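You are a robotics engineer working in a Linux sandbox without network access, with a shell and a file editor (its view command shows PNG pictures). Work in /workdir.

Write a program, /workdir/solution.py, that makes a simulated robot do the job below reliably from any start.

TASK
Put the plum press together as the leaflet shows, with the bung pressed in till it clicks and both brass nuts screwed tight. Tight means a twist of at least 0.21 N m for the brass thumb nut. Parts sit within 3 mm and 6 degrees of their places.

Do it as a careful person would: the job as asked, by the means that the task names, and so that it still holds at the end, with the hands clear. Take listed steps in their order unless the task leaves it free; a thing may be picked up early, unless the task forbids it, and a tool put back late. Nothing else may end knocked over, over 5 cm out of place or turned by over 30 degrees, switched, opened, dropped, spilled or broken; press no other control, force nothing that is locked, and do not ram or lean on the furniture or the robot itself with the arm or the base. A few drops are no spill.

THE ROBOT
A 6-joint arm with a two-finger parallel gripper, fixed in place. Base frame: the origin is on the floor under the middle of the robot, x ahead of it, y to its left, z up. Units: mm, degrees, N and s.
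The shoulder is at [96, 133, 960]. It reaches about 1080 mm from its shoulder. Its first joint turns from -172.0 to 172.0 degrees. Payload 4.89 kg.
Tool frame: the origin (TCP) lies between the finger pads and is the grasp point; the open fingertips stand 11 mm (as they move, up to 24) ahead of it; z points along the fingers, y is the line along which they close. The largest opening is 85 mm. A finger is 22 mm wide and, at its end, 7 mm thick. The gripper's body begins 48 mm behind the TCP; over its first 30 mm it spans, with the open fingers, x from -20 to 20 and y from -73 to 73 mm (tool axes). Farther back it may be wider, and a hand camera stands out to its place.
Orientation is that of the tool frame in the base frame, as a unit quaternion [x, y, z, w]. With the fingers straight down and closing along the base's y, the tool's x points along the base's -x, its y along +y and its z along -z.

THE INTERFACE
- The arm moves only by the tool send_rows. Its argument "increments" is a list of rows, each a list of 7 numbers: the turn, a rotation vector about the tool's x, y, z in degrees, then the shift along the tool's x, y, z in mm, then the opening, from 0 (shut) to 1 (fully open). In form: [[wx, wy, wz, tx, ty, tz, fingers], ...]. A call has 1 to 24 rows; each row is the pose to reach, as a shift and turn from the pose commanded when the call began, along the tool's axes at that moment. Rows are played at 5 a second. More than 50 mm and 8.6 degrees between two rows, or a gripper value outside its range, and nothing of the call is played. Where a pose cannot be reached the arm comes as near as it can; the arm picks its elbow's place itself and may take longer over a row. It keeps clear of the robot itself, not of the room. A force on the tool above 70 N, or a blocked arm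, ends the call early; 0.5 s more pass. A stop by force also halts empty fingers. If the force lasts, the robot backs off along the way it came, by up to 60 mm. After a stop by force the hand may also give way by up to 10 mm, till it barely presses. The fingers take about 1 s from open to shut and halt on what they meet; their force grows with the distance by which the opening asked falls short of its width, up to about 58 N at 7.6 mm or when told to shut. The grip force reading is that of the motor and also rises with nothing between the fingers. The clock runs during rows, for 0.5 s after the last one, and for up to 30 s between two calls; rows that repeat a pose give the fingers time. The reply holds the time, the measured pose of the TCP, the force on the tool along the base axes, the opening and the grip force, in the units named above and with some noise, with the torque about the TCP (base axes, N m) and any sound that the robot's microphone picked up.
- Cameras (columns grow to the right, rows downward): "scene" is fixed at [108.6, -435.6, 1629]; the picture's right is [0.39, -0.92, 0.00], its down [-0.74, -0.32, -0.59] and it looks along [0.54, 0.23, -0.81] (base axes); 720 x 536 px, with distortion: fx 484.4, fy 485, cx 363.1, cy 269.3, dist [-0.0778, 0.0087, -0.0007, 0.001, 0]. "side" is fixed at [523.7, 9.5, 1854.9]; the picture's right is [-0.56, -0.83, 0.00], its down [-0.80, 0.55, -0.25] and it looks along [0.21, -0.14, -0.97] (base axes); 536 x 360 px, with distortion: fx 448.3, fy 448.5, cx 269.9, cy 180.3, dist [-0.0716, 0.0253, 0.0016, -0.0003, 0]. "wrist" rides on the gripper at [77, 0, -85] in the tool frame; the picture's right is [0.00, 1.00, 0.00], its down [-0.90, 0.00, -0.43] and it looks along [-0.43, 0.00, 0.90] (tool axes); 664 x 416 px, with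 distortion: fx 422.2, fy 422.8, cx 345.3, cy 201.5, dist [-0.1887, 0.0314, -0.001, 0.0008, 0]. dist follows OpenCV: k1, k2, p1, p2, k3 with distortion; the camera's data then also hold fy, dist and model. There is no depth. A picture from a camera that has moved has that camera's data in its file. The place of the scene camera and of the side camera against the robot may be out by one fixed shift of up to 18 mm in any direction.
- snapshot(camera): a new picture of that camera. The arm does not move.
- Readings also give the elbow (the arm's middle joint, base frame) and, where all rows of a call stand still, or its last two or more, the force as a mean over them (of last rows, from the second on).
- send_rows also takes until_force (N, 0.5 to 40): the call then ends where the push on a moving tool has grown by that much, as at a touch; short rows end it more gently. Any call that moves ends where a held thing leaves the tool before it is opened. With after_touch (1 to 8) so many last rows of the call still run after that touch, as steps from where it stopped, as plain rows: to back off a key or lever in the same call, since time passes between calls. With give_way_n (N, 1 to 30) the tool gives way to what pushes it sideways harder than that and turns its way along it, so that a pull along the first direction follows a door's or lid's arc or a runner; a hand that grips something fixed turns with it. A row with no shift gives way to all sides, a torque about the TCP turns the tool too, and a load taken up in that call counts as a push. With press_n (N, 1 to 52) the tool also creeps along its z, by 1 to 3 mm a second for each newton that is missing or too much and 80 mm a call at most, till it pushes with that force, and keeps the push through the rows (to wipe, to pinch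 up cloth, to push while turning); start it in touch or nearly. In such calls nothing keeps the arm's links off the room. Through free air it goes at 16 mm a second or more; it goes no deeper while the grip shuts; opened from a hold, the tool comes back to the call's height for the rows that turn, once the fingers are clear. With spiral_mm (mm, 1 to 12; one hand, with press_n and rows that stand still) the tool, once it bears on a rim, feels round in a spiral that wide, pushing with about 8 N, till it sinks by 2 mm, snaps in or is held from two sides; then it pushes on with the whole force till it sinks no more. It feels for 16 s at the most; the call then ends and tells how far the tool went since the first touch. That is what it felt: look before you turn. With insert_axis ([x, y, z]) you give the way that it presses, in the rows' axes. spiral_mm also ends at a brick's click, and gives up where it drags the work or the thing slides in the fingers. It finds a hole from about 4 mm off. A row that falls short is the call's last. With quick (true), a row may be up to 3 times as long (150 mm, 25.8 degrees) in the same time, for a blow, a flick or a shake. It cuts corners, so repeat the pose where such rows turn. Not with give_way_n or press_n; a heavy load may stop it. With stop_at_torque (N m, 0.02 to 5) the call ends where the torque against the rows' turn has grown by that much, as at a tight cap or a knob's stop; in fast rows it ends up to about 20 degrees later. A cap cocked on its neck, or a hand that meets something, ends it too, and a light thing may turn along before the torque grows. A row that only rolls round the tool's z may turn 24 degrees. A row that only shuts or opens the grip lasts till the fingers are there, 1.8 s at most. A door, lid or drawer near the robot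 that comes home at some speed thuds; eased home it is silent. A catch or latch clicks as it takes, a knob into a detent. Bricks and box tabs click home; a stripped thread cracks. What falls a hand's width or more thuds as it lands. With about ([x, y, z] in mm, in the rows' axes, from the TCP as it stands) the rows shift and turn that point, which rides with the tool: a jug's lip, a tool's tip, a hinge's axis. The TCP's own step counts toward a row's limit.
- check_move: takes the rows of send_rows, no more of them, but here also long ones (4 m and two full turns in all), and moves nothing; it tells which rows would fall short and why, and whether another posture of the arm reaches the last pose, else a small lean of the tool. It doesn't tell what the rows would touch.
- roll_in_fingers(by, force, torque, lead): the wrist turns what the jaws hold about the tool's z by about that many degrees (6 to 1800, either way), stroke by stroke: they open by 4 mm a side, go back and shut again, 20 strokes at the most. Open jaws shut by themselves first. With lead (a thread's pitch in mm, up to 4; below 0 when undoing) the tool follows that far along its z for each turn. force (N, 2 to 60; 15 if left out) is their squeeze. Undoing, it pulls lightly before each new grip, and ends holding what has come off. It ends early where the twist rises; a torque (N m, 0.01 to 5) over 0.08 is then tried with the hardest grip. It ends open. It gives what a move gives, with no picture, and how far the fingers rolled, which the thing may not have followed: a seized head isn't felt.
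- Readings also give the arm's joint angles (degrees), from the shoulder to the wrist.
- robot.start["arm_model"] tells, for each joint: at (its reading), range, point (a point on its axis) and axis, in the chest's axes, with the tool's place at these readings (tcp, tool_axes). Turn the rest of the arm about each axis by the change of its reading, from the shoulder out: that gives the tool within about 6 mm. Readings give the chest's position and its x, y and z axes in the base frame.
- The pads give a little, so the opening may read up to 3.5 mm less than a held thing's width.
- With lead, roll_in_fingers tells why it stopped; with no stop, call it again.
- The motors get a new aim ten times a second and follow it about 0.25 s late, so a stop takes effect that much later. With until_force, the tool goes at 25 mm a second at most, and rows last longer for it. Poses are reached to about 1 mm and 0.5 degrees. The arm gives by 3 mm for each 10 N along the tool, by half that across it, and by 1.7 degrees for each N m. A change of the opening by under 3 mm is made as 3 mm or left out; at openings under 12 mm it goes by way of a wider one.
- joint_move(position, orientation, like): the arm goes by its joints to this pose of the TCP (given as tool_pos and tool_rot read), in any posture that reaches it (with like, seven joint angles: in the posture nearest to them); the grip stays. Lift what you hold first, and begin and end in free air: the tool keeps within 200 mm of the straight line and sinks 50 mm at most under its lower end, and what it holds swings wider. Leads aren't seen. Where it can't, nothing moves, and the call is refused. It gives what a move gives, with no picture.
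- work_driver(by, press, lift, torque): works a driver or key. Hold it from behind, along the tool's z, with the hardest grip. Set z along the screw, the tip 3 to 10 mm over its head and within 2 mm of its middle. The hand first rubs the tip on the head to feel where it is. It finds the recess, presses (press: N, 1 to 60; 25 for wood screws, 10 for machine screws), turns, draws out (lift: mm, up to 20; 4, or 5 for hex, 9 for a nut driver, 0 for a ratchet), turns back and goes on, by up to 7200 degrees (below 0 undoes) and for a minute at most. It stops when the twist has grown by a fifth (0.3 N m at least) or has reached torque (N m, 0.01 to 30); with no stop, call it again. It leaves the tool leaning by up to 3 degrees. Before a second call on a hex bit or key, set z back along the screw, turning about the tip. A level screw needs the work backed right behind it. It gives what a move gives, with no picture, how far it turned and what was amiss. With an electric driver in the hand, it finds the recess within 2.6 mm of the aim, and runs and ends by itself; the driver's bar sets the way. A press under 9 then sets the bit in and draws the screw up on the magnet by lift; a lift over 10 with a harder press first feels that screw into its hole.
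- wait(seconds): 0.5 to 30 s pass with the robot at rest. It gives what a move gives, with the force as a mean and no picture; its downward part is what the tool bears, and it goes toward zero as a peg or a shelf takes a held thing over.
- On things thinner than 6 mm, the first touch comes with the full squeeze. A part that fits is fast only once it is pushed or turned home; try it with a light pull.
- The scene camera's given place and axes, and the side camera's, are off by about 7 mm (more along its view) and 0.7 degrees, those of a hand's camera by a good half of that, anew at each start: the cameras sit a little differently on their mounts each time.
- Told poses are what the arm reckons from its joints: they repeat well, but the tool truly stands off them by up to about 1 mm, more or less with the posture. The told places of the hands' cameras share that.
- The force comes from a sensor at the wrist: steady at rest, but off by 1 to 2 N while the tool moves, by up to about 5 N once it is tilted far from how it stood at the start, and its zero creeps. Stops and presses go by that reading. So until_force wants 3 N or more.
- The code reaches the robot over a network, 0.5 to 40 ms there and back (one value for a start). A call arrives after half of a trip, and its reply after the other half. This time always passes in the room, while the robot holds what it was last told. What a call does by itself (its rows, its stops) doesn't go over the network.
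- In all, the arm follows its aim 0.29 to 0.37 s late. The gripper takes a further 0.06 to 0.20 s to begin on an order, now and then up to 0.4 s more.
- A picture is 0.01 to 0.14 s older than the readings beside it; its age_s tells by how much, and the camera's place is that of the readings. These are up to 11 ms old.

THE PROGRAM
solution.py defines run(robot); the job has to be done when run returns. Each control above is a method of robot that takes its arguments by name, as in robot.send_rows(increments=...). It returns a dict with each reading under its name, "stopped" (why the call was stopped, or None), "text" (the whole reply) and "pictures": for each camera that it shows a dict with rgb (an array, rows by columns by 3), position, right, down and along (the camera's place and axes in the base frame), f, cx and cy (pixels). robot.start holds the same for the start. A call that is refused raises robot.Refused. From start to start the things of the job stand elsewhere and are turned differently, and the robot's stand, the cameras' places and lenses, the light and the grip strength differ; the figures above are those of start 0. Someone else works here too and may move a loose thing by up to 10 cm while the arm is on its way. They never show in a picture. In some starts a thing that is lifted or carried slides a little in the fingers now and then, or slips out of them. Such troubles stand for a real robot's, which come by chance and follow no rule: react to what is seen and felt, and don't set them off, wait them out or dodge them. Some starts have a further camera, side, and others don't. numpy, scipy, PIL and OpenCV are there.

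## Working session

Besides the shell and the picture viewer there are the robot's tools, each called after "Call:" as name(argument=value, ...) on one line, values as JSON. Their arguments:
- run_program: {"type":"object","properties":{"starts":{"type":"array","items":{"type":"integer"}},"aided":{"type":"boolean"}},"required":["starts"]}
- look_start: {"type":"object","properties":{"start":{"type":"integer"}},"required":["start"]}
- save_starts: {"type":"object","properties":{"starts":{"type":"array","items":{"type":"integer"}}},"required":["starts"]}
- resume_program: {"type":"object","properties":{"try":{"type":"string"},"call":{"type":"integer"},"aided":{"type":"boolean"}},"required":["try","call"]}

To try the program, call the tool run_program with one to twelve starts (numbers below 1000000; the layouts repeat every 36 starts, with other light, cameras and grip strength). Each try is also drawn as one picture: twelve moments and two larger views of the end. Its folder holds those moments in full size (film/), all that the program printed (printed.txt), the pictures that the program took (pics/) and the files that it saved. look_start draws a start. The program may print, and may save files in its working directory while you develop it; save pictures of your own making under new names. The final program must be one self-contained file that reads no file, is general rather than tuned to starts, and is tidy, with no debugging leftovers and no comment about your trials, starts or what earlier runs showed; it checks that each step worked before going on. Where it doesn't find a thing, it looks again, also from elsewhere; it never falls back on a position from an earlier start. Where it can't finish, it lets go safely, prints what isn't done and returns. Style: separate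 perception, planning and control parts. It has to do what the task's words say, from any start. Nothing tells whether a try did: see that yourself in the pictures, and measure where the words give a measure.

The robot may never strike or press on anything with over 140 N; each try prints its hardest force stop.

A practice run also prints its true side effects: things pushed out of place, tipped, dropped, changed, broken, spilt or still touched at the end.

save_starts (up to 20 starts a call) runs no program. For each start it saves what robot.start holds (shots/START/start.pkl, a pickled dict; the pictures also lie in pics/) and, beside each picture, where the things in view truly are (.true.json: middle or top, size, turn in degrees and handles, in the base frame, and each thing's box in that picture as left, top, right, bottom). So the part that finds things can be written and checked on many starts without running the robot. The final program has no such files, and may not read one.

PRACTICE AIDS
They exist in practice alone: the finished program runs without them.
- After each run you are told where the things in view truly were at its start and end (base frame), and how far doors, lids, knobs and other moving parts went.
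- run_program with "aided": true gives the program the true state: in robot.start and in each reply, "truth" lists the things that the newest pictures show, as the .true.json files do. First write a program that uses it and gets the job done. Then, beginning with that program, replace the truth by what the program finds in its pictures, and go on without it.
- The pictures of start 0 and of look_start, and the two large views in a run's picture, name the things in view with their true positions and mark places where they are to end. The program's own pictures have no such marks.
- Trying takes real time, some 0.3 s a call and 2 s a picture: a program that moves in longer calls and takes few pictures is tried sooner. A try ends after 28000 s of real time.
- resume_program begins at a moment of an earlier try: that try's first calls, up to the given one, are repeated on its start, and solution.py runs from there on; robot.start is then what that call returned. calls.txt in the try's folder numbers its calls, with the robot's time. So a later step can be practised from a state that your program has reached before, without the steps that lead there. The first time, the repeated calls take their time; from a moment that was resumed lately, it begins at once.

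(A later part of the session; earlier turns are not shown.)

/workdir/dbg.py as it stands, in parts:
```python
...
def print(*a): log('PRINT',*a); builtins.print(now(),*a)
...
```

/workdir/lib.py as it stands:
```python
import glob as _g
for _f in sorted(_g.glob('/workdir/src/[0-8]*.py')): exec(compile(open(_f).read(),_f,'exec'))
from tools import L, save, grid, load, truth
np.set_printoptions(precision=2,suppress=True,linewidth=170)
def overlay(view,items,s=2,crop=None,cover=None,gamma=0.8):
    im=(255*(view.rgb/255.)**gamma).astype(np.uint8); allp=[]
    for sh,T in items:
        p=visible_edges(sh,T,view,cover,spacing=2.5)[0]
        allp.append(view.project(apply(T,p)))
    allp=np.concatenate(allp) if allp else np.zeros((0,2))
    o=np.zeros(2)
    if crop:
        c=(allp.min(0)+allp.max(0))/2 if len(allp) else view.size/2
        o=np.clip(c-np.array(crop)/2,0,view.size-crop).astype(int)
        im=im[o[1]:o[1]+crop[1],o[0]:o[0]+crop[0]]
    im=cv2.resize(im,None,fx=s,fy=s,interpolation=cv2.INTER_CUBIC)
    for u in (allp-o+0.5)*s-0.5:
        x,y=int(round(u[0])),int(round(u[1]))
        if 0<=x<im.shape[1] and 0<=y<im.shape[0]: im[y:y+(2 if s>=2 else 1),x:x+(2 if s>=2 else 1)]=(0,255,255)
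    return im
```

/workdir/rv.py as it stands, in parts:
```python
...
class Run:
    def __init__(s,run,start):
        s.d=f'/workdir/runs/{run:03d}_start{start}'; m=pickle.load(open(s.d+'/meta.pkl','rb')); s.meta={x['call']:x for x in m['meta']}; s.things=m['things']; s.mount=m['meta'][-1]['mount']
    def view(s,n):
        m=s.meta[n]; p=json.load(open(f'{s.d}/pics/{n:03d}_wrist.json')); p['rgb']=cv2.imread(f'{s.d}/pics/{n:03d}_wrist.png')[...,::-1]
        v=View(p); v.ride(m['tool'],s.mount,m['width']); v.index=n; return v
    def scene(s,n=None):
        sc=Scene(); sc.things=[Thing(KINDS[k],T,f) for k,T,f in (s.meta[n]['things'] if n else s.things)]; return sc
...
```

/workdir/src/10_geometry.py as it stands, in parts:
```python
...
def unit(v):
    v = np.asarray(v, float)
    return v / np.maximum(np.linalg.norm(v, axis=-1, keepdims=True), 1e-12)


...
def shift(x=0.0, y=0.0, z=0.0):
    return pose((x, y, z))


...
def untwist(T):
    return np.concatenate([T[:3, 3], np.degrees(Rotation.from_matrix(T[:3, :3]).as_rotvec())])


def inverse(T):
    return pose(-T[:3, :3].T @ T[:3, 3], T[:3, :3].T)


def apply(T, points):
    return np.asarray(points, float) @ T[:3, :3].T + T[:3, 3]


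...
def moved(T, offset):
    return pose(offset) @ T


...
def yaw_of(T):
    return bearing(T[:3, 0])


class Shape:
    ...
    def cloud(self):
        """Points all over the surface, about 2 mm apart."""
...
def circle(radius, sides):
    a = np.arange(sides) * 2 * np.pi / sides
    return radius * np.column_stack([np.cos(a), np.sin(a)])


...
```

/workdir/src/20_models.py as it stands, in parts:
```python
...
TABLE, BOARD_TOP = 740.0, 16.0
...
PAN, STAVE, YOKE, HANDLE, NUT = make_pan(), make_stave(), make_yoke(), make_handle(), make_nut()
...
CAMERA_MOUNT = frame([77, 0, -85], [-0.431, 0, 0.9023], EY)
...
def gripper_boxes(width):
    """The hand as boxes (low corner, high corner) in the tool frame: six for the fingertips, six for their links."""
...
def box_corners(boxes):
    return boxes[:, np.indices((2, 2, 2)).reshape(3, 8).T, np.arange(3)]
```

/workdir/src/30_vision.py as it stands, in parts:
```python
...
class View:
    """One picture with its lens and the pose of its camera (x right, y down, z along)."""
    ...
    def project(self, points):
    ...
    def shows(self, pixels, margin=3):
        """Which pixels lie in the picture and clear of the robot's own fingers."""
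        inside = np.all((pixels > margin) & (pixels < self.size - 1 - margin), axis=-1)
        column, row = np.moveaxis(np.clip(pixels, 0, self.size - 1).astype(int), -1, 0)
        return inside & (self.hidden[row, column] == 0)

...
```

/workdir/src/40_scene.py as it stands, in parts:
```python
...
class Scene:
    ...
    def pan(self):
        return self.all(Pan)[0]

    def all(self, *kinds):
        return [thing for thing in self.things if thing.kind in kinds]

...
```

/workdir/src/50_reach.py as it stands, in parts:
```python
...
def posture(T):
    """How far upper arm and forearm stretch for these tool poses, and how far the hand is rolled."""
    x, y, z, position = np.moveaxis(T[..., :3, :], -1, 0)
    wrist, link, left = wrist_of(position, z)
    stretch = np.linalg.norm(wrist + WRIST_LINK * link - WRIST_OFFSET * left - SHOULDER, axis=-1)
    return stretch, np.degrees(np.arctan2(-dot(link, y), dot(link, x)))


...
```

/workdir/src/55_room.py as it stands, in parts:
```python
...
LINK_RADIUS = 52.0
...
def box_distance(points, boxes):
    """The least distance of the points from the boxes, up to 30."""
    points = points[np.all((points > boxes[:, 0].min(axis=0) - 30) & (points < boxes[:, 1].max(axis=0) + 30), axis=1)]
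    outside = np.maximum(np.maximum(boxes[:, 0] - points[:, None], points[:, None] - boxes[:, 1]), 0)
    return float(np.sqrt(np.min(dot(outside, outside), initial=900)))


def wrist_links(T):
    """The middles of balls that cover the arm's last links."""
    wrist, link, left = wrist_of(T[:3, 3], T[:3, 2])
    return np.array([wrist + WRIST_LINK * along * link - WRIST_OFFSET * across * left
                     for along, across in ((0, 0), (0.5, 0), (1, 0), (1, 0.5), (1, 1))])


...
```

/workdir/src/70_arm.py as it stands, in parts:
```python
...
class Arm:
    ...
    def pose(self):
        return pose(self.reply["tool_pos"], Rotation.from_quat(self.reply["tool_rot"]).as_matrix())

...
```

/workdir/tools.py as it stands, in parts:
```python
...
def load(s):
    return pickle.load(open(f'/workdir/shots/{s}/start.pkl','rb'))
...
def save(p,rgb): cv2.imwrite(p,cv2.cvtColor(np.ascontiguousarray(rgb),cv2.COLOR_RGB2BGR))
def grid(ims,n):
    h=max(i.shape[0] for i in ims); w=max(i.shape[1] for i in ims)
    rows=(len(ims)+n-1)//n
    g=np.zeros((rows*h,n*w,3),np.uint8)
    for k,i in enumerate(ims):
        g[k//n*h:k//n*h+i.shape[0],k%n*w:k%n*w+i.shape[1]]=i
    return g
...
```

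View /workdir/tmp/a.png

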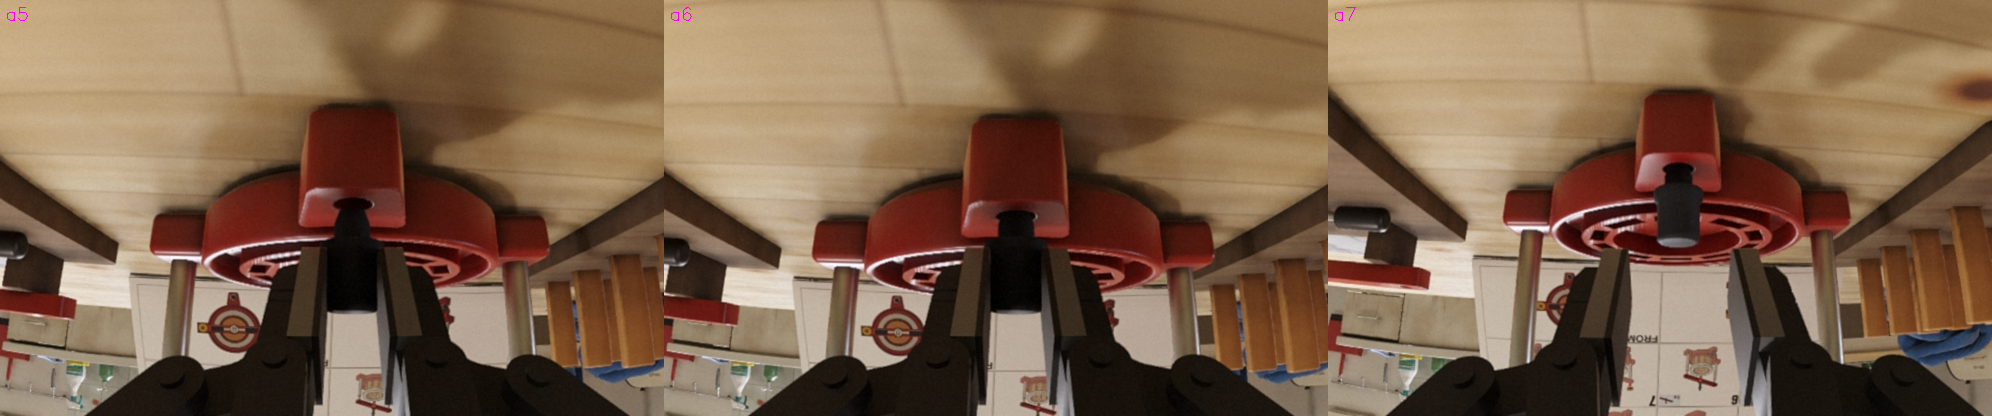

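View /workdir/tmp/b.png

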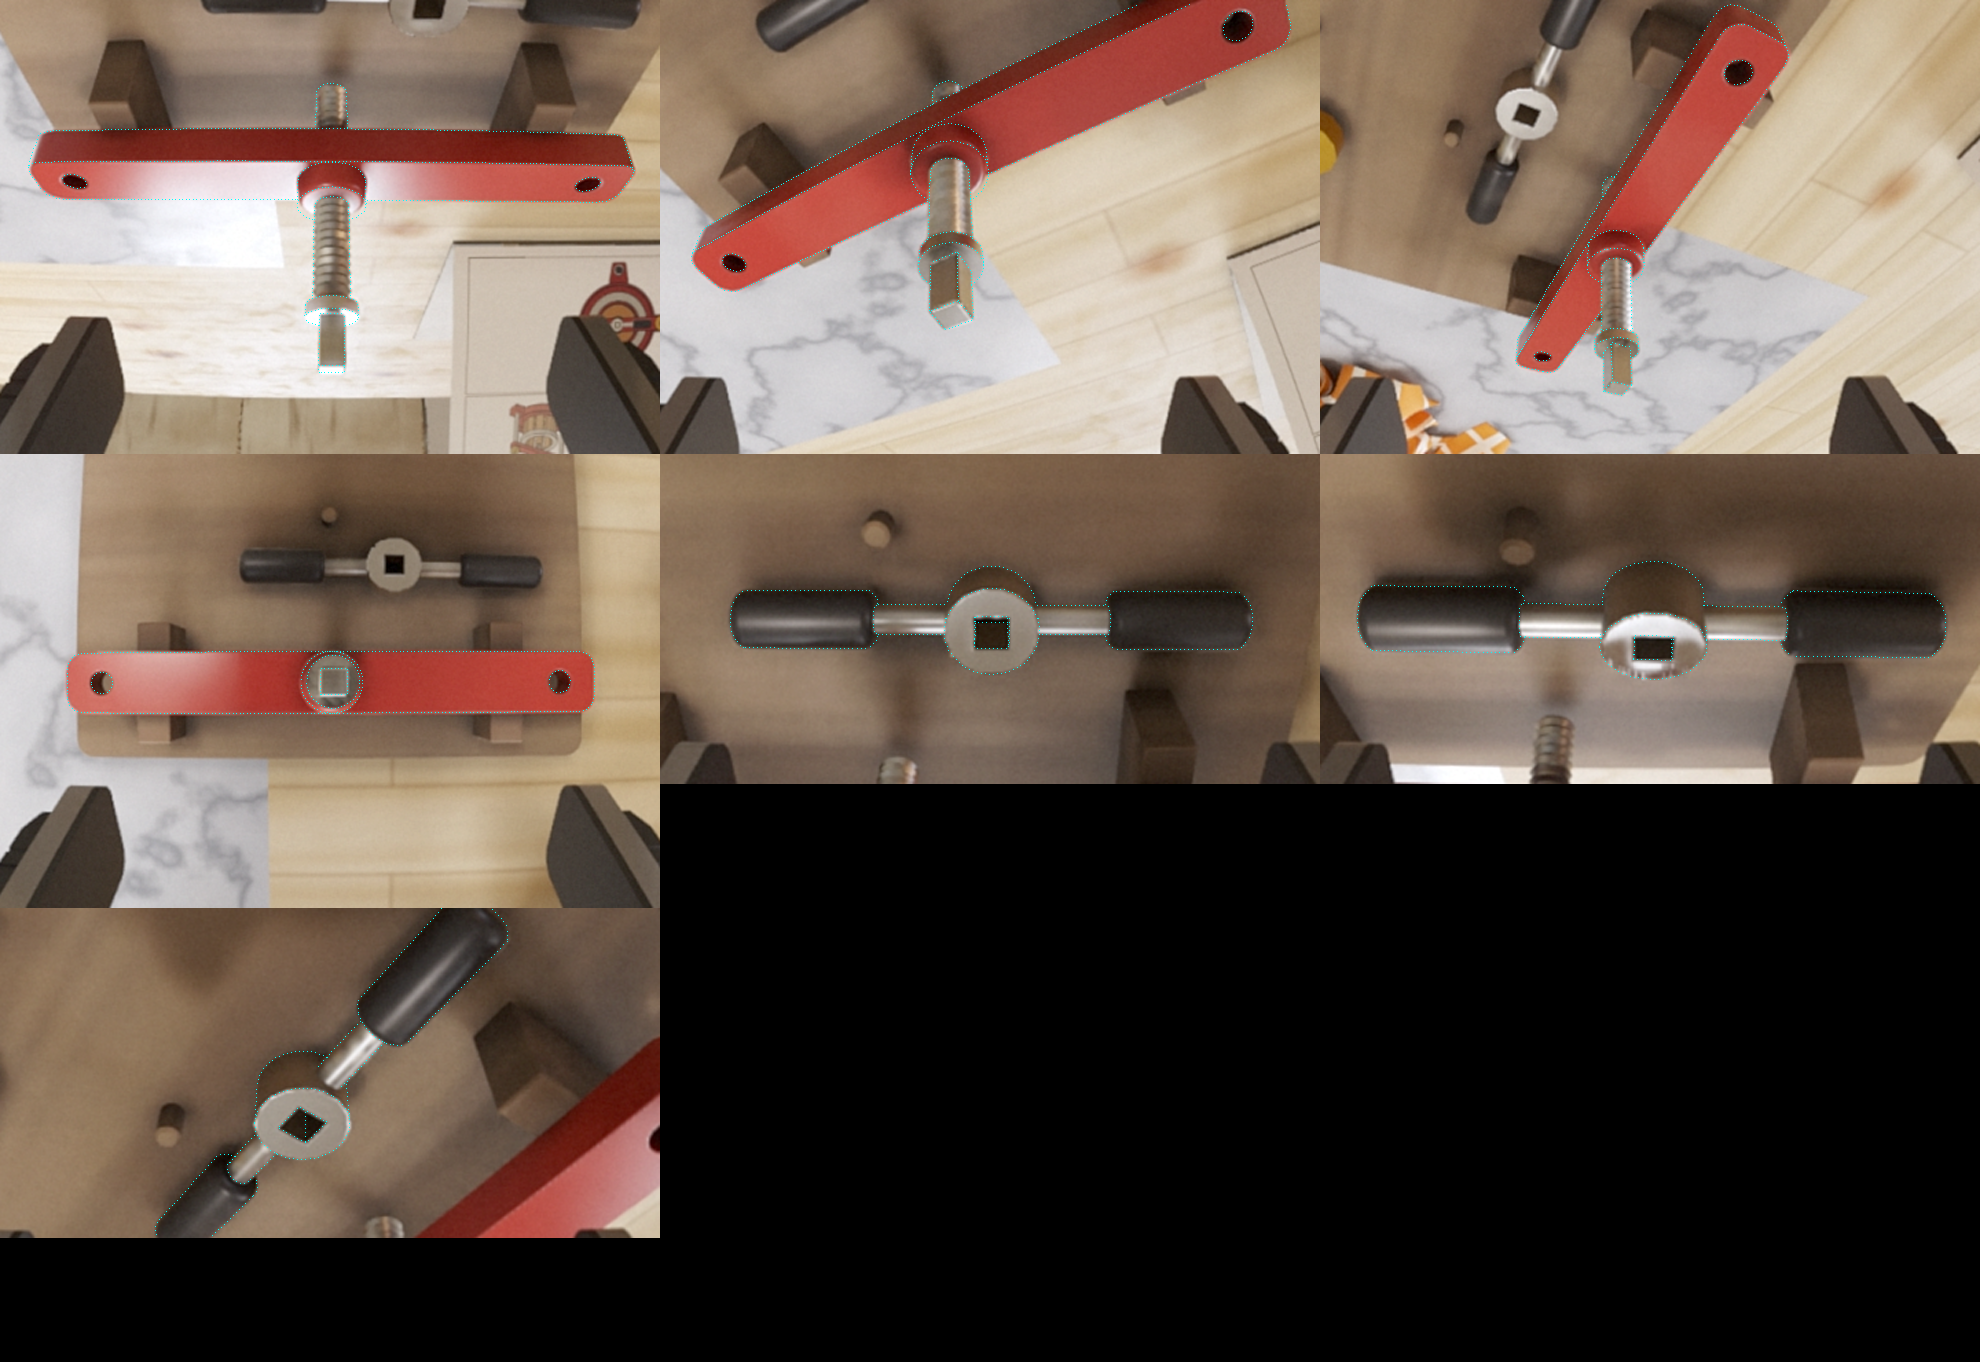

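```bash
cd /workdir && ls runs/016_start2/pics | grep png | tr '\n' ' '; grep -c snapshot runs/016_start2/calls.txt; grep snapshot runs/016_start2/calls.txt | awk '{printf $1" "}'; du -sh runs; df -h /workdir | tail -1
```

```text
000_scene.png 000_side.png 000_wrist.png 003_wrist.png 006_wrist.png 008_wrist.png 011_wrist.png 013_wrist.png 016_wrist.png 019_wrist.png 021_wrist.png 024_wrist.png 026_wrist.png 029_wrist.png 031_wrist.png 034_wrist.png 036_wrist.png 039_wrist.png 041_wrist.png 043_wrist.png 046_wrist.png 048_wrist.png 051_wrist.png 054_wrist.png 056_wrist.png 058_wrist.png 061_wrist.png 065_wrist.png 067_wrist.png 069_wrist.png 072_wrist.png 074_wrist.png 077_wrist.png 079_wrist.png 081_wrist.png 085_wrist.png 092_wrist.png 095_wrist.png 102_wrist.png 105_wrist.png 107_wrist.png 110_wrist.png 118_wrist.png 121_wrist.png 132_wrist.png 135_wrist.png 142_wrist.png 145_wrist.png 151_wrist.png 154_wrist.png 160_wrist.png 163_wrist.png 170_wrist.png 172_wrist.png 178_wrist.png 182_wrist.png 188_wrist.png 190_wrist.png 197_wrist.png 200_wrist.png 206_wrist.png 208_wrist.png 215_wrist.png 218_wrist.png 224_wrist.png 226_wrist.png 233_wrist.png 236_wrist.png 242_wrist.png 245_wrist.png 251_wrist.png 254_wrist.png 260_wrist.png 262_wrist.png 269_wrist.png 272_wrist.png 278_wrist.png 280_wrist.png 288_wrist.png 291_wrist.png 297_wrist.png 299_wrist.png 307_wrist.png 310_wrist.png 316_wrist.png 320_wrist.png 326_wrist.png 329_wrist.png 334_wrist.png 337_wrist.png 344_wrist.png 347_wrist.png 352_wrist.png 355_wrist.png 361_wrist.png 365_wrist.png 371_wrist.png 379_wrist.png 388_wrist.png 390_wrist.png 393_wrist.png 395_wrist.png 99
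2 4 6 8 10 12 14 16 18 20 22 24 26 28 30 32 34 36 38 40 42 44 46 48 50 52 54 56 58 60 62 64 67 73 76 83 85 87 90 97 100 110 113 119 122 128 130 136 139 145 147 153 156 162 164 170 173 179 181 187 190 196 198 204 207 213 215 221 224 230 232 238 241 247 249 256 259 265 267 274 277 283 286 292 295 300 303 309 312 317 320 326 329 335 343 352 354 356 358 468M	runs
/dev/vda        252G  2.1G   80G   3% /
```

```bash
cd /workdir && python - <<'EOF'
s=open('rv.py').read()
s=s.replace("s.mount=m['meta'][-1]['mount']","s.mount=m['meta'][-1]['mount']\n        import glob; fs=sorted(glob.glob(s.d+'/pics/*_wrist.png'),key=lambda f:int(f.split('/')[-1].split('_')[0]))[1:]; s.files=dict(zip(s.meta,fs[-len(s.meta):] if len(fs)>len(s.meta) else fs))")
s=s.replace("""json.load(open(f'{s.d}/pics/{n:03d}_wrist.json')); p['rgb']=cv2.imread(f'{s.d}/pics/{n:03d}_wrist.png')""","json.load(open(s.files[n][:-3]+'json')); p['rgb']=cv2.imread(s.files[n])")
open('rv.py','w').write(s)
EOF
export OMP_NUM_THREADS=1 OPENBLAS_NUM_THREADS=1; rm tmp/a.png tmp/b.png; python rv.py 16 2 329 335 343 352 -o a; python rv.py 16 3 22 24 26 28 -o b -r
```

```text
(no output)
```

View /workdir/tmp/a.png

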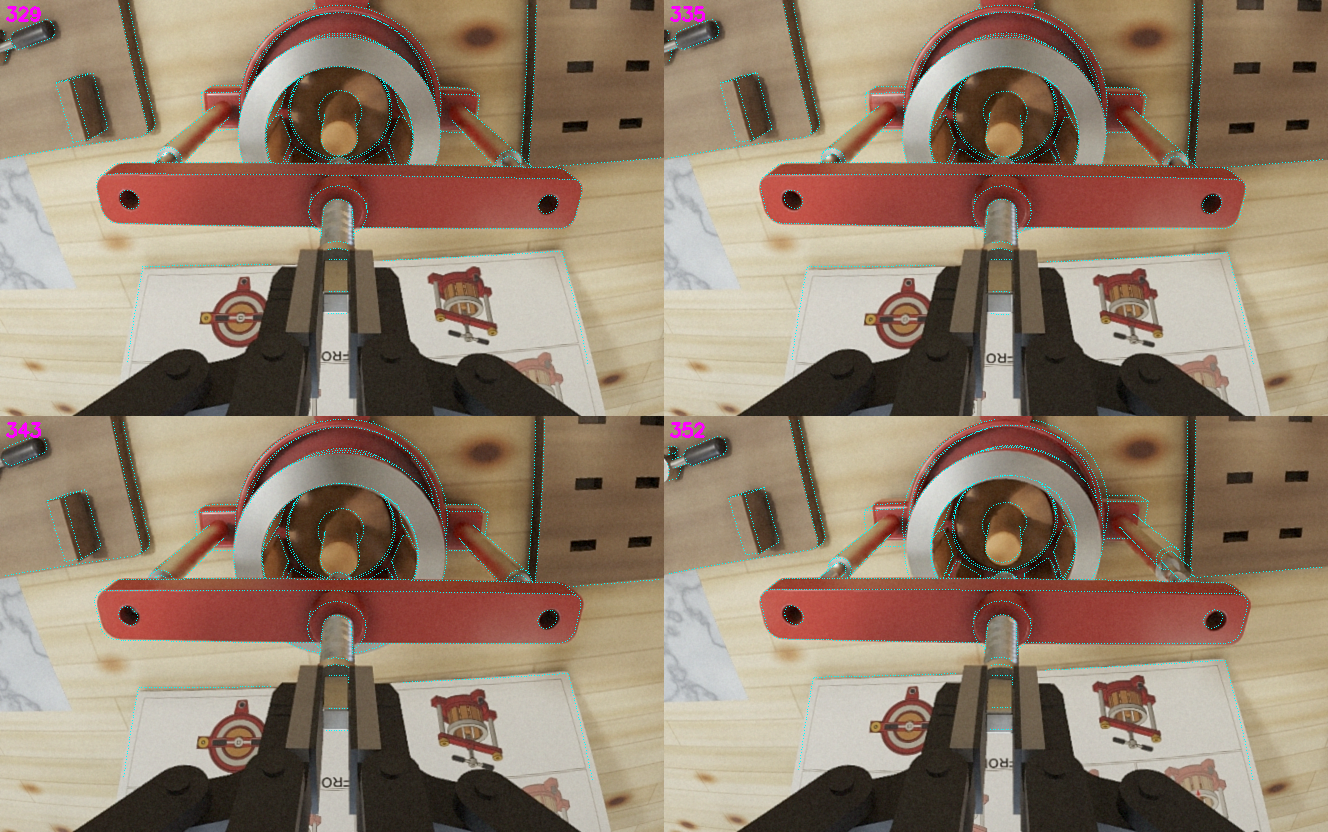

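View /workdir/tmp/b.png

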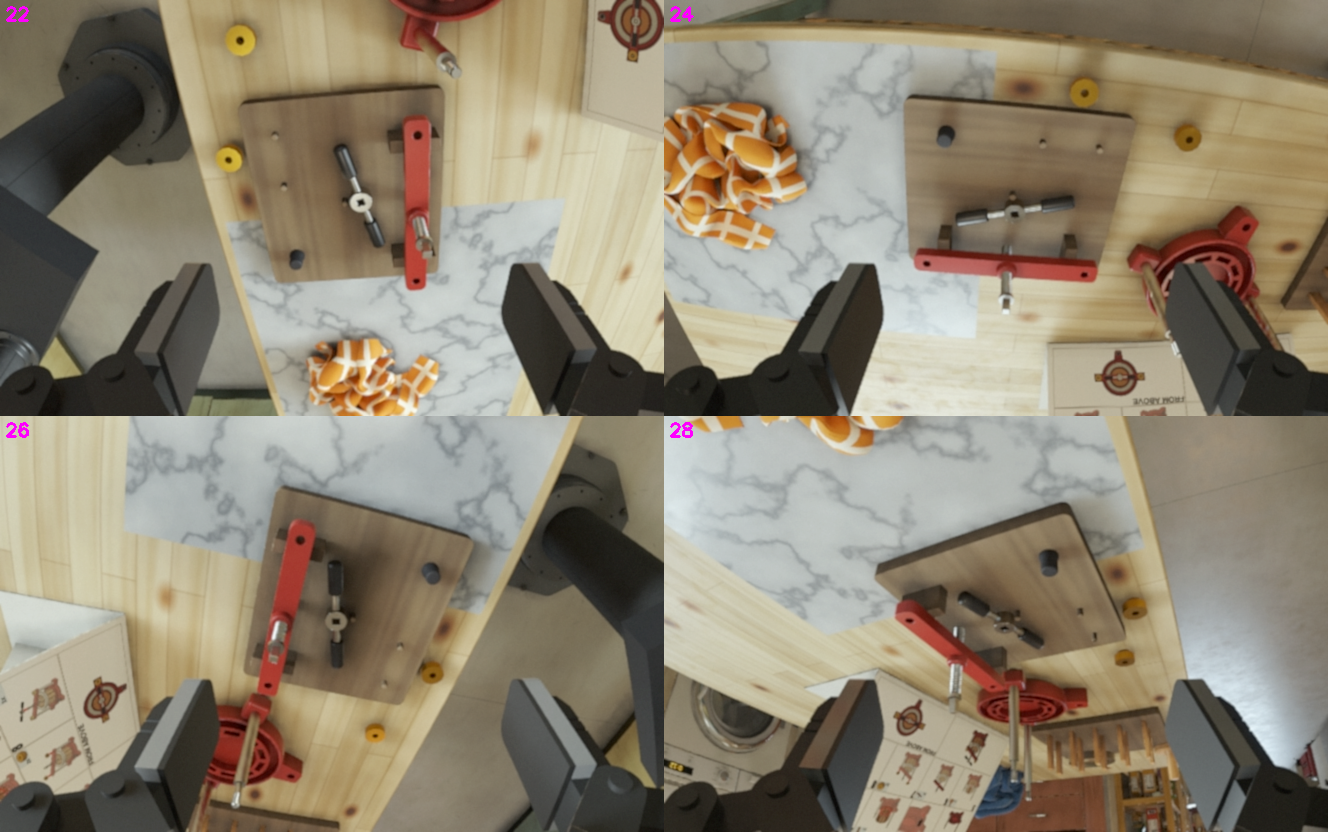

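```bash
cd /workdir && export OMP_NUM_THREADS=1 OPENBLAS_NUM_THREADS=1; python - <<'EOF'
from rv import *
r=Run(16,2)
for n in (320,326,329,335,343,352,354,356,358):
    m=r.meta[n]; print(n,untwist(inverse(m['tool']@CAMERA_MOUNT)@m['told']),m['tool'][:3,3],[ (T[:3,3],round(yaw_of(T),1)) for k,T,f in m['things'] if k=='pan'])
EOF
python rv.py 16 2 352 354 356 358 -o a; python rv.py 16 4 90 119 125 128 131 134 140 150 -o b -s 3 -c 160,130 -g 4
```

```text
320 [-0.64 -0.57  0.06  0.    0.   -0.  ] [ 508.8 -396.5  913.8] [(array([ 727.78, -219.05,  740.88]), -141.2)]
326 [-0.81 -0.55  0.01  0.    0.   -0.  ] [ 728.2 -219.5 1035.3] [(array([ 727.78, -219.05,  740.88]), -141.2)]
329 [-0.73 -0.56  0.18 -0.    0.   -0.  ] [ 728.2 -218.9 1000.9] [(array([ 727.77, -219.07,  740.88]), -141.1)]
335 [-0.8 -1.   0.2 -0.   0.   0. ] [ 728.2 -219.   998.8] [(array([ 727.68, -219.09,  740.88]), -140.8)]
343 [-0.59 -0.95 -0.09  0.    0.   -0.  ] [ 728.2 -219.4  988.3] [(array([ 727.77, -219.28,  740.88]), -140.3)]
352 [-0.65 -0.57  0.21  0.    0.   -0.  ] [ 729.3 -219.  1010.7] [(array([ 727.67, -219.73,  740.88]), -139.0)]
354 [-0.43 -0.57  0.35  0.    0.    0.  ] [ 667.2 -163.1 1065.5] [(array([ 727.67, -219.73,  740.88]), -139.0)]
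356 [-0.36 -0.54 -0.13 -0.   -0.   -0.  ] [529.1 -47.1 952.5] [(array([ 727.67, -219.73,  740.88]), -139.0)]
358 [-0.7   0.11  0.95  0.   -0.   -0.  ] [816.7 -31.5 999.7] [(array([ 727.67, -219.73,  740.88]), -139.0)]
```

View /workdir/tmp/a.png

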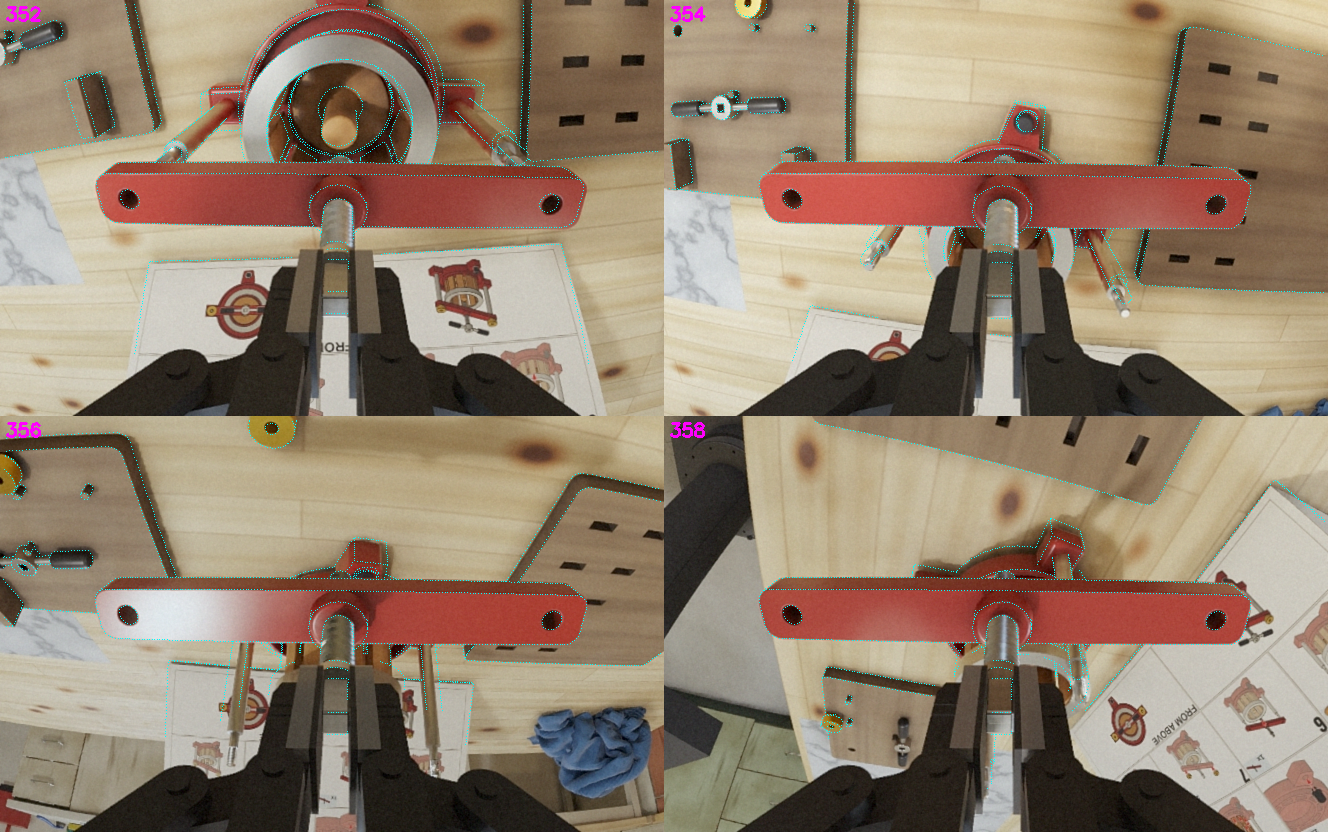

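View /workdir/tmp/b.png

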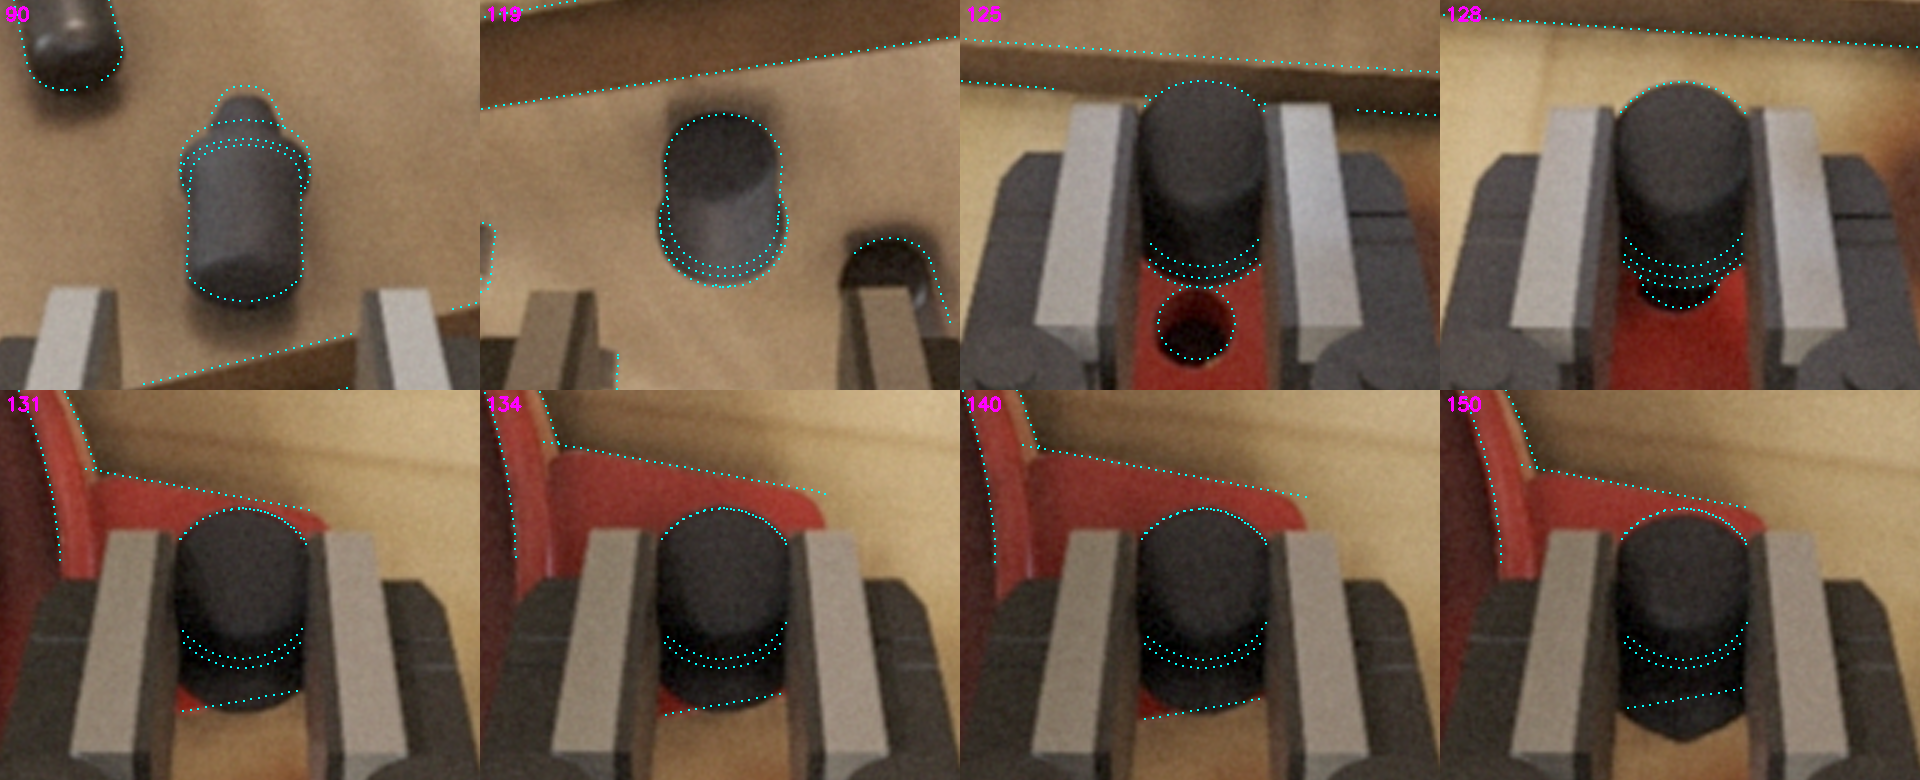

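```bash
cd /workdir && export OMP_NUM_THREADS=1 OPENBLAS_NUM_THREADS=1; python - <<'EOF'
from rv import *
r=Run(16,2)
for n in (317,326,329,335,343,352):
    P=[T for k,T,f in r.meta[n]['things'] if k=='pan'][0]; print(n,np.linalg.norm(P[:3,:3],axis=0)*100)
r=Run(16,4)
for n,short,d in ((90,9,[1.5,0.8,0]),(105,5.5,[1.3,.8,0])):
    sc=r.scene(n); T=moved(r.meta[n]['tool']@shift(z=40-short),d); w=r.meta[n]['width']; print(n,w,T[:3,3],T[:3,2],T[:3,0],posture(T))
    for t in sc.things:
        p=apply(inverse(T)@t.pose,t.kind.shape.cloud); ds=[box_distance(p,b[None]) for b in gripper_boxes(w)]
        l=cKDTree(apply(t.pose,t.kind.shape.cloud)).query(wrist_links(T))[0]-LINK_RADIUS
        if min(ds)<15 or l.min()<20: print('  ',t.kind.name,np.round(ds,1),l)
    print('  heights',apply(T,box_corners(gripper_boxes(w)))[...,2].min(1)-TABLE, [t.pose[2,3] for t in sc.all(Tray,Rack,Pan)])
EOF
python rv.py 16 4 90 105 -o a; ls runs/016_start4/film
```

```text
317 [100.07 100.03  99.89]
326 [100.07 100.03  99.89]
329 [100.21 100.09  99.66]
335 [100.64 100.28  98.98]
343 [101.94 100.85  96.96]
352 [106.03 102.69  91.16]
90 26.1 [ 578.11 -208.83  783.35] [-0.79 -0.45 -0.42] [-0.37 -0.21  0.91] (np.float64(646.5628892259352), np.float64(-25.38419010639723))
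   pan [30.  30.  30.  30.  30.  30.  23.4 22.9 29.6 29.  29.6 29.  18.4 22.8 10.3 26.9 30. ] [36.04 48.16 41.98 47.54 72.54]
   tray [ 7.2  7.1 13.7 13.2 30.  23.2 30.  27.1 30.  29.5 30.  30.  30.  30.  30.  30.  30. ] [205.15 218.13 236.94 199.75 162.  ]
   bung [ 5.1  6.   9.9 10.5 29.6 29.9 30.  30.  30.  30.  30.  30.  30.  30.  30.  30.  30. ] [211.97 217.15 230.99 194.41 172.04]
  heights [ 23.15  23.11  29.24  29.19  35.78  35.73  30.98  30.93  38.11  38.04  43.16  43.08  45.41  45.34  41.66  65.62 100.84] [np.float64(740.1342594385244), np.float64(739.999999999954), np.float64(739.9999999989153)]
105 25.5 [ 575.59 -210.18  781.6 ] [-0.79 -0.44 -0.43] [-0.38 -0.21  0.9 ] (np.float64(641.9325107219732), np.float64(-25.8952838731444))
   pan [30.  30.  30.  30.  30.  30.  23.8 23.3 30.  29.4 30.  29.4 21.  23.2  9.6 26.3 30. ] [34.62 44.37 38.38 45.85 77.25]
   tray [ 5.1  5.2 11.3 11.3 27.8 20.6 30.  24.1 30.  26.7 30.  30.  30.  30.  30.  30.  30. ] [202.17 215.16 233.93 197.28 159.52]
   bung [ 4.4  5.3  7.3  7.9 26.3 26.6 30.  30.  30.  30.  30.  30.  30.  30.  30.  30.  30. ] [208.66 213.85 227.78 191.42 169.53]
  heights [21.1  21.18 27.24 27.34 34.03 34.14 29.37 29.47 36.47 36.62 41.63 41.8  44.13 44.29 40.91 65.7  99.69] [np.float64(740.1342594385244), np.float64(739.999999999954), np.float64(739.9999999989153)]
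00_0s.png
01_19s.png
02_54s.png
03_66s.png
04_96s.png
05_144s.png
06_205s.png
07_255s.png
08_302s.png
09_338s.png
10_402s.png
11_449s.png
```

View /workdir/tmp/a.png

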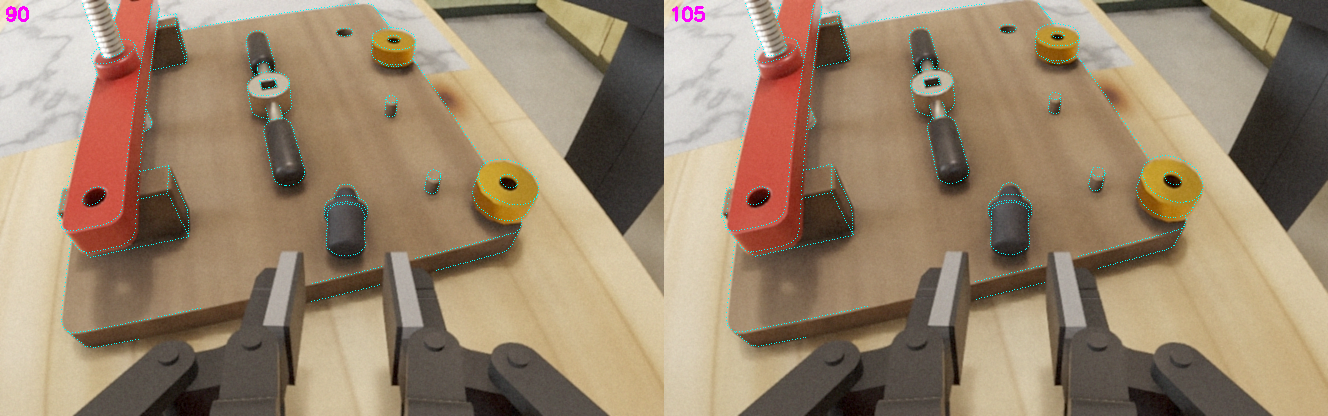

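```bash
cd /workdir && export OMP_NUM_THREADS=1 OPENBLAS_NUM_THREADS=1; python - <<'EOF'
from rv import *
r=Run(16,4)
for n,short,d in ((90,9,[1.5,0.8,0]),(105,5.5,[1.3,.8,0])):
    sc=r.scene(n); T=moved(r.meta[n]['tool']@shift(z=40-short),d)
    p=apply(inverse(T)@sc.pan.pose,PAN.cloud); rr=np.linalg.norm(p[:,:2],axis=1)
    for z in range(-260,-60,20):
        m=(p[:,2]>=z)&(p[:,2]<z+20)
        if m.any(): k=np.argmin(rr[m]); print(n,z,p[m][k],round(rr[m][k],1),PAN.cloud[m][k])
im=cv2.imread('runs/016_start4/film/07_255s.png'); print(im.shape)
ims=[cv2.imread(f'runs/016_start4/film/{f}')[...,::-1] for f in ('08_302s.png','09_338s.png','10_402s.png','11_449s.png')]
save('tmp/a.png',grid([cv2.resize(i[100:420,200:560],None,fx=2,fy=2,interpolation=cv2.INTER_CUBIC) for i in ims],2))
EOF
```

```text
90 -240 [  31.88  -84.42 -220.38] 90.2 [-87.24  -2.76 164.8 ]
90 -220 [   0.16  -81.16 -204.01] 81.2 [-83.63  -2.64 129.15]
90 -200 [  -8.74  -81.17 -199.88] 81.6 [-83.63  -2.64 119.33]
90 -180 [ -86.81   16.96 -160.38] 88.5 [  8.3  -37.42  32.  ]
90 -160 [  16.68   72.65 -140.01] 74.5 [ 83.36  -1.32 117.36]
90 -140 [   0.45   71.35 -128.34] 71.4 [83.63  2.64 97.73]
90 -120 [ -58.96   11.22 -100.39] 60.0 [28.26 25.89 32.  ]
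90 -100 [-49.68  -1.24 -80.41] 49.7 [25.16 51.01 32.  ]
90 -80 [-42.86  -1.   -63.11] 42.9 [32.47 68.08 30.9 ]
105 -240 [  17.86  -85.26 -220.14] 87.1 [-88.51  -3.6  152.89]
105 -220 [  -0.57  -81.07 -208.25] 81.1 [-83.63  -2.64 131.11]
105 -200 [ -11.83  -81.56 -199.93] 82.4 [-83.1    0.   117.36]
105 -180 [ -87.45   20.06 -160.79] 89.7 [ 11.52 -36.55  32.  ]
105 -160 [  12.57   71.88 -140.78] 73.0 [ 83.1    0.   113.44]
105 -140 [  -0.45   71.39 -131.62] 71.4 [83.63  2.64 97.73]
105 -120 [ -58.52    1.96 -100.28] 58.6 [20.59 32.33 32.  ]
105 -100 [-50.32  -1.01 -83.14] 50.3 [25.16 51.01 32.  ]
105 -80 [-43.29  -0.82 -65.92] 43.3 [32.47 68.08 30.9 ]
(400, 640, 3)
```

View /workdir/tmp/a.png

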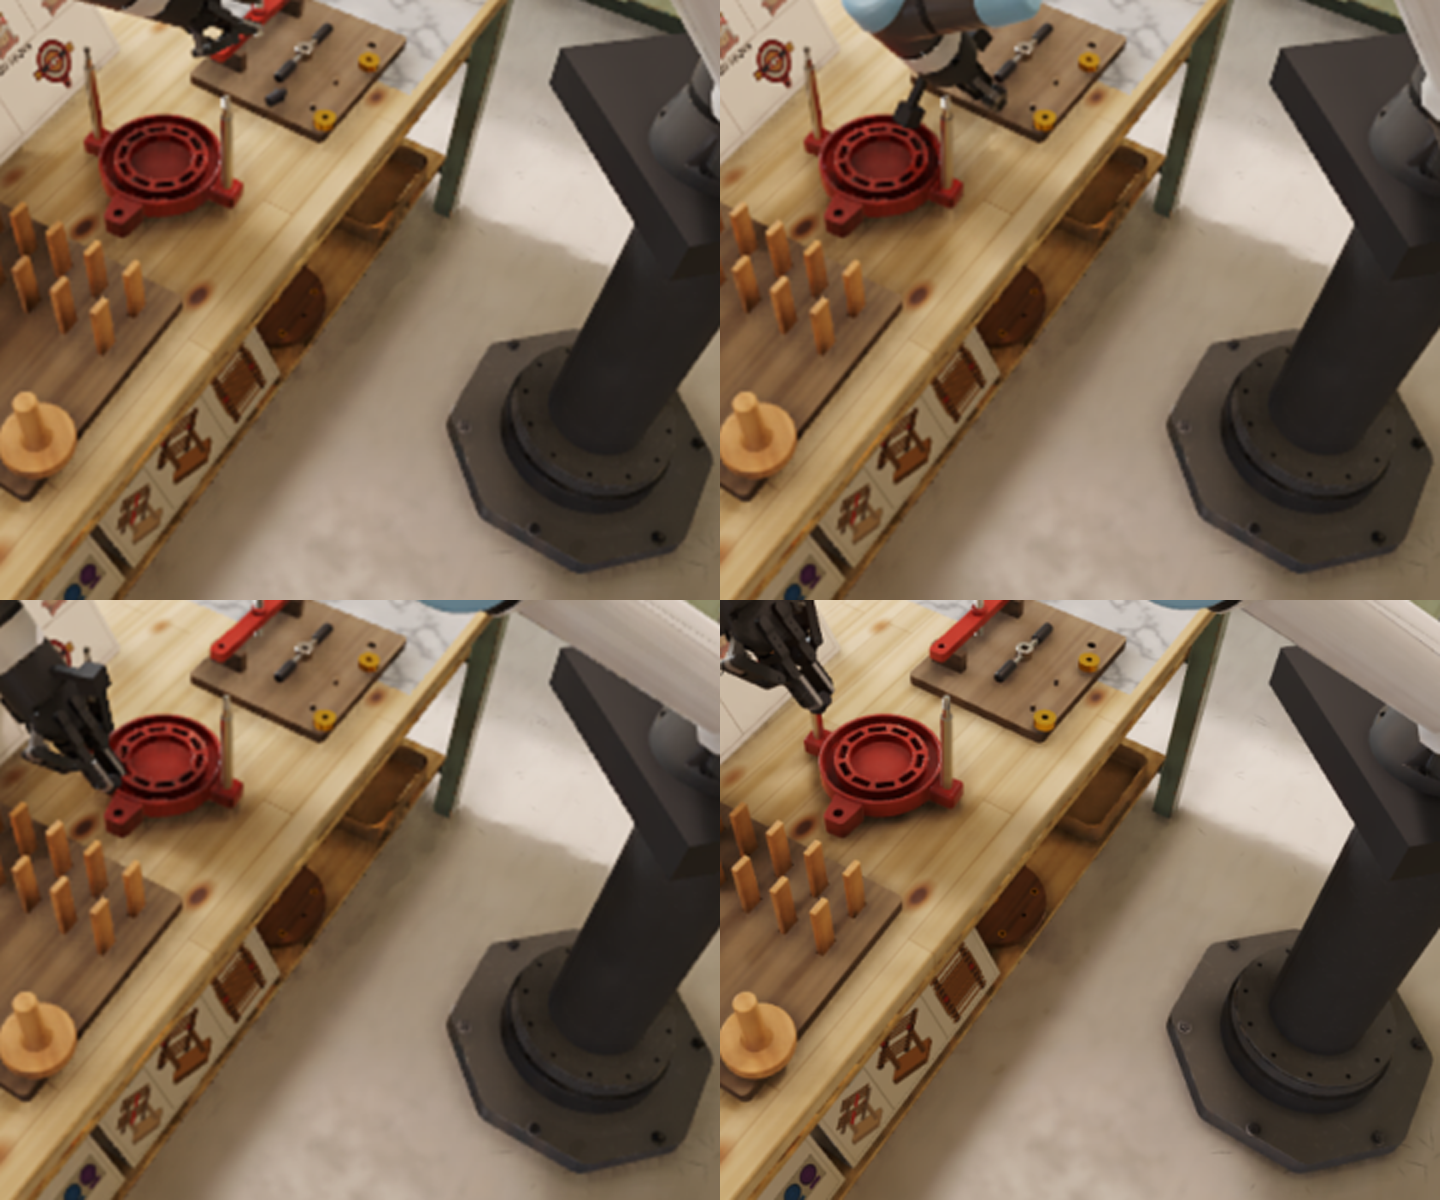

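```bash
cd /workdir && export OMP_NUM_THREADS=1 OPENBLAS_NUM_THREADS=1; python - <<'EOF'
from rv import *
c=[]
for s in range(38):
    st=load(s); T=pose(st['tool_pos'],Rotation.from_quat(st['tool_rot']).as_matrix())
    for n,p in st['pictures'].items():
        if n=='wrist': continue
        v=View(p); m=apply(T,[0,0,-110]); d=apply(inverse(T),v.eye)-[0,0,-110]
        if v.shows(v.project(m),50): c.append((abs(unit(d)[1])*v.focal[0]/np.linalg.norm(d),s,n,unit(d)))
c.sort(key=lambda x:-x[0]); ims=[]
for k,s,n,d in c[:8]:
    print(round(k,2),s,n,d)
    st=load(s); T=pose(st['tool_pos'],Rotation.from_quat(st['tool_rot']).as_matrix()); v=View(st['pictures'][n])
    o=np.clip(v.project(apply(T,[0,0,-110]))-[60,75],0,v.size-[120,150]).astype(int)
    im=cv2.resize((255*(v.rgb[o[1]:o[1]+150,o[0]:o[0]+120]/255.)**0.55).astype(np.uint8),None,fx=4,fy=4,interpolation=cv2.INTER_CUBIC)
    for z in range(0,-221,-20):
        for x in (-80,-60,-40,0,40,60,80):
            u=(v.project(apply(T,[x,0,z]))-o+0.5)*4; cv2.circle(im,tuple(map(int,u)),2,(255,0,0) if x<0 else (0,255,255) if x>0 else (0,255,0),-1)
    ims.append(im)
save('tmp/a.png',grid(ims,4))
EOF
```

```text
0.73 32 scene [-0.15  0.9  -0.4 ]
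0.73 30 scene [-0.28  0.83 -0.48]
0.69 22 scene [-0.16  0.74 -0.65]
0.69 33 scene [-0.26  0.82 -0.52]
0.67 21 scene [-0.3   0.76 -0.58]
0.59 29 scene [-0.63  0.51 -0.59]
0.58 18 scene [-0.41  0.53 -0.75]
0.52 35 scene [-0.34  0.84 -0.41]
```

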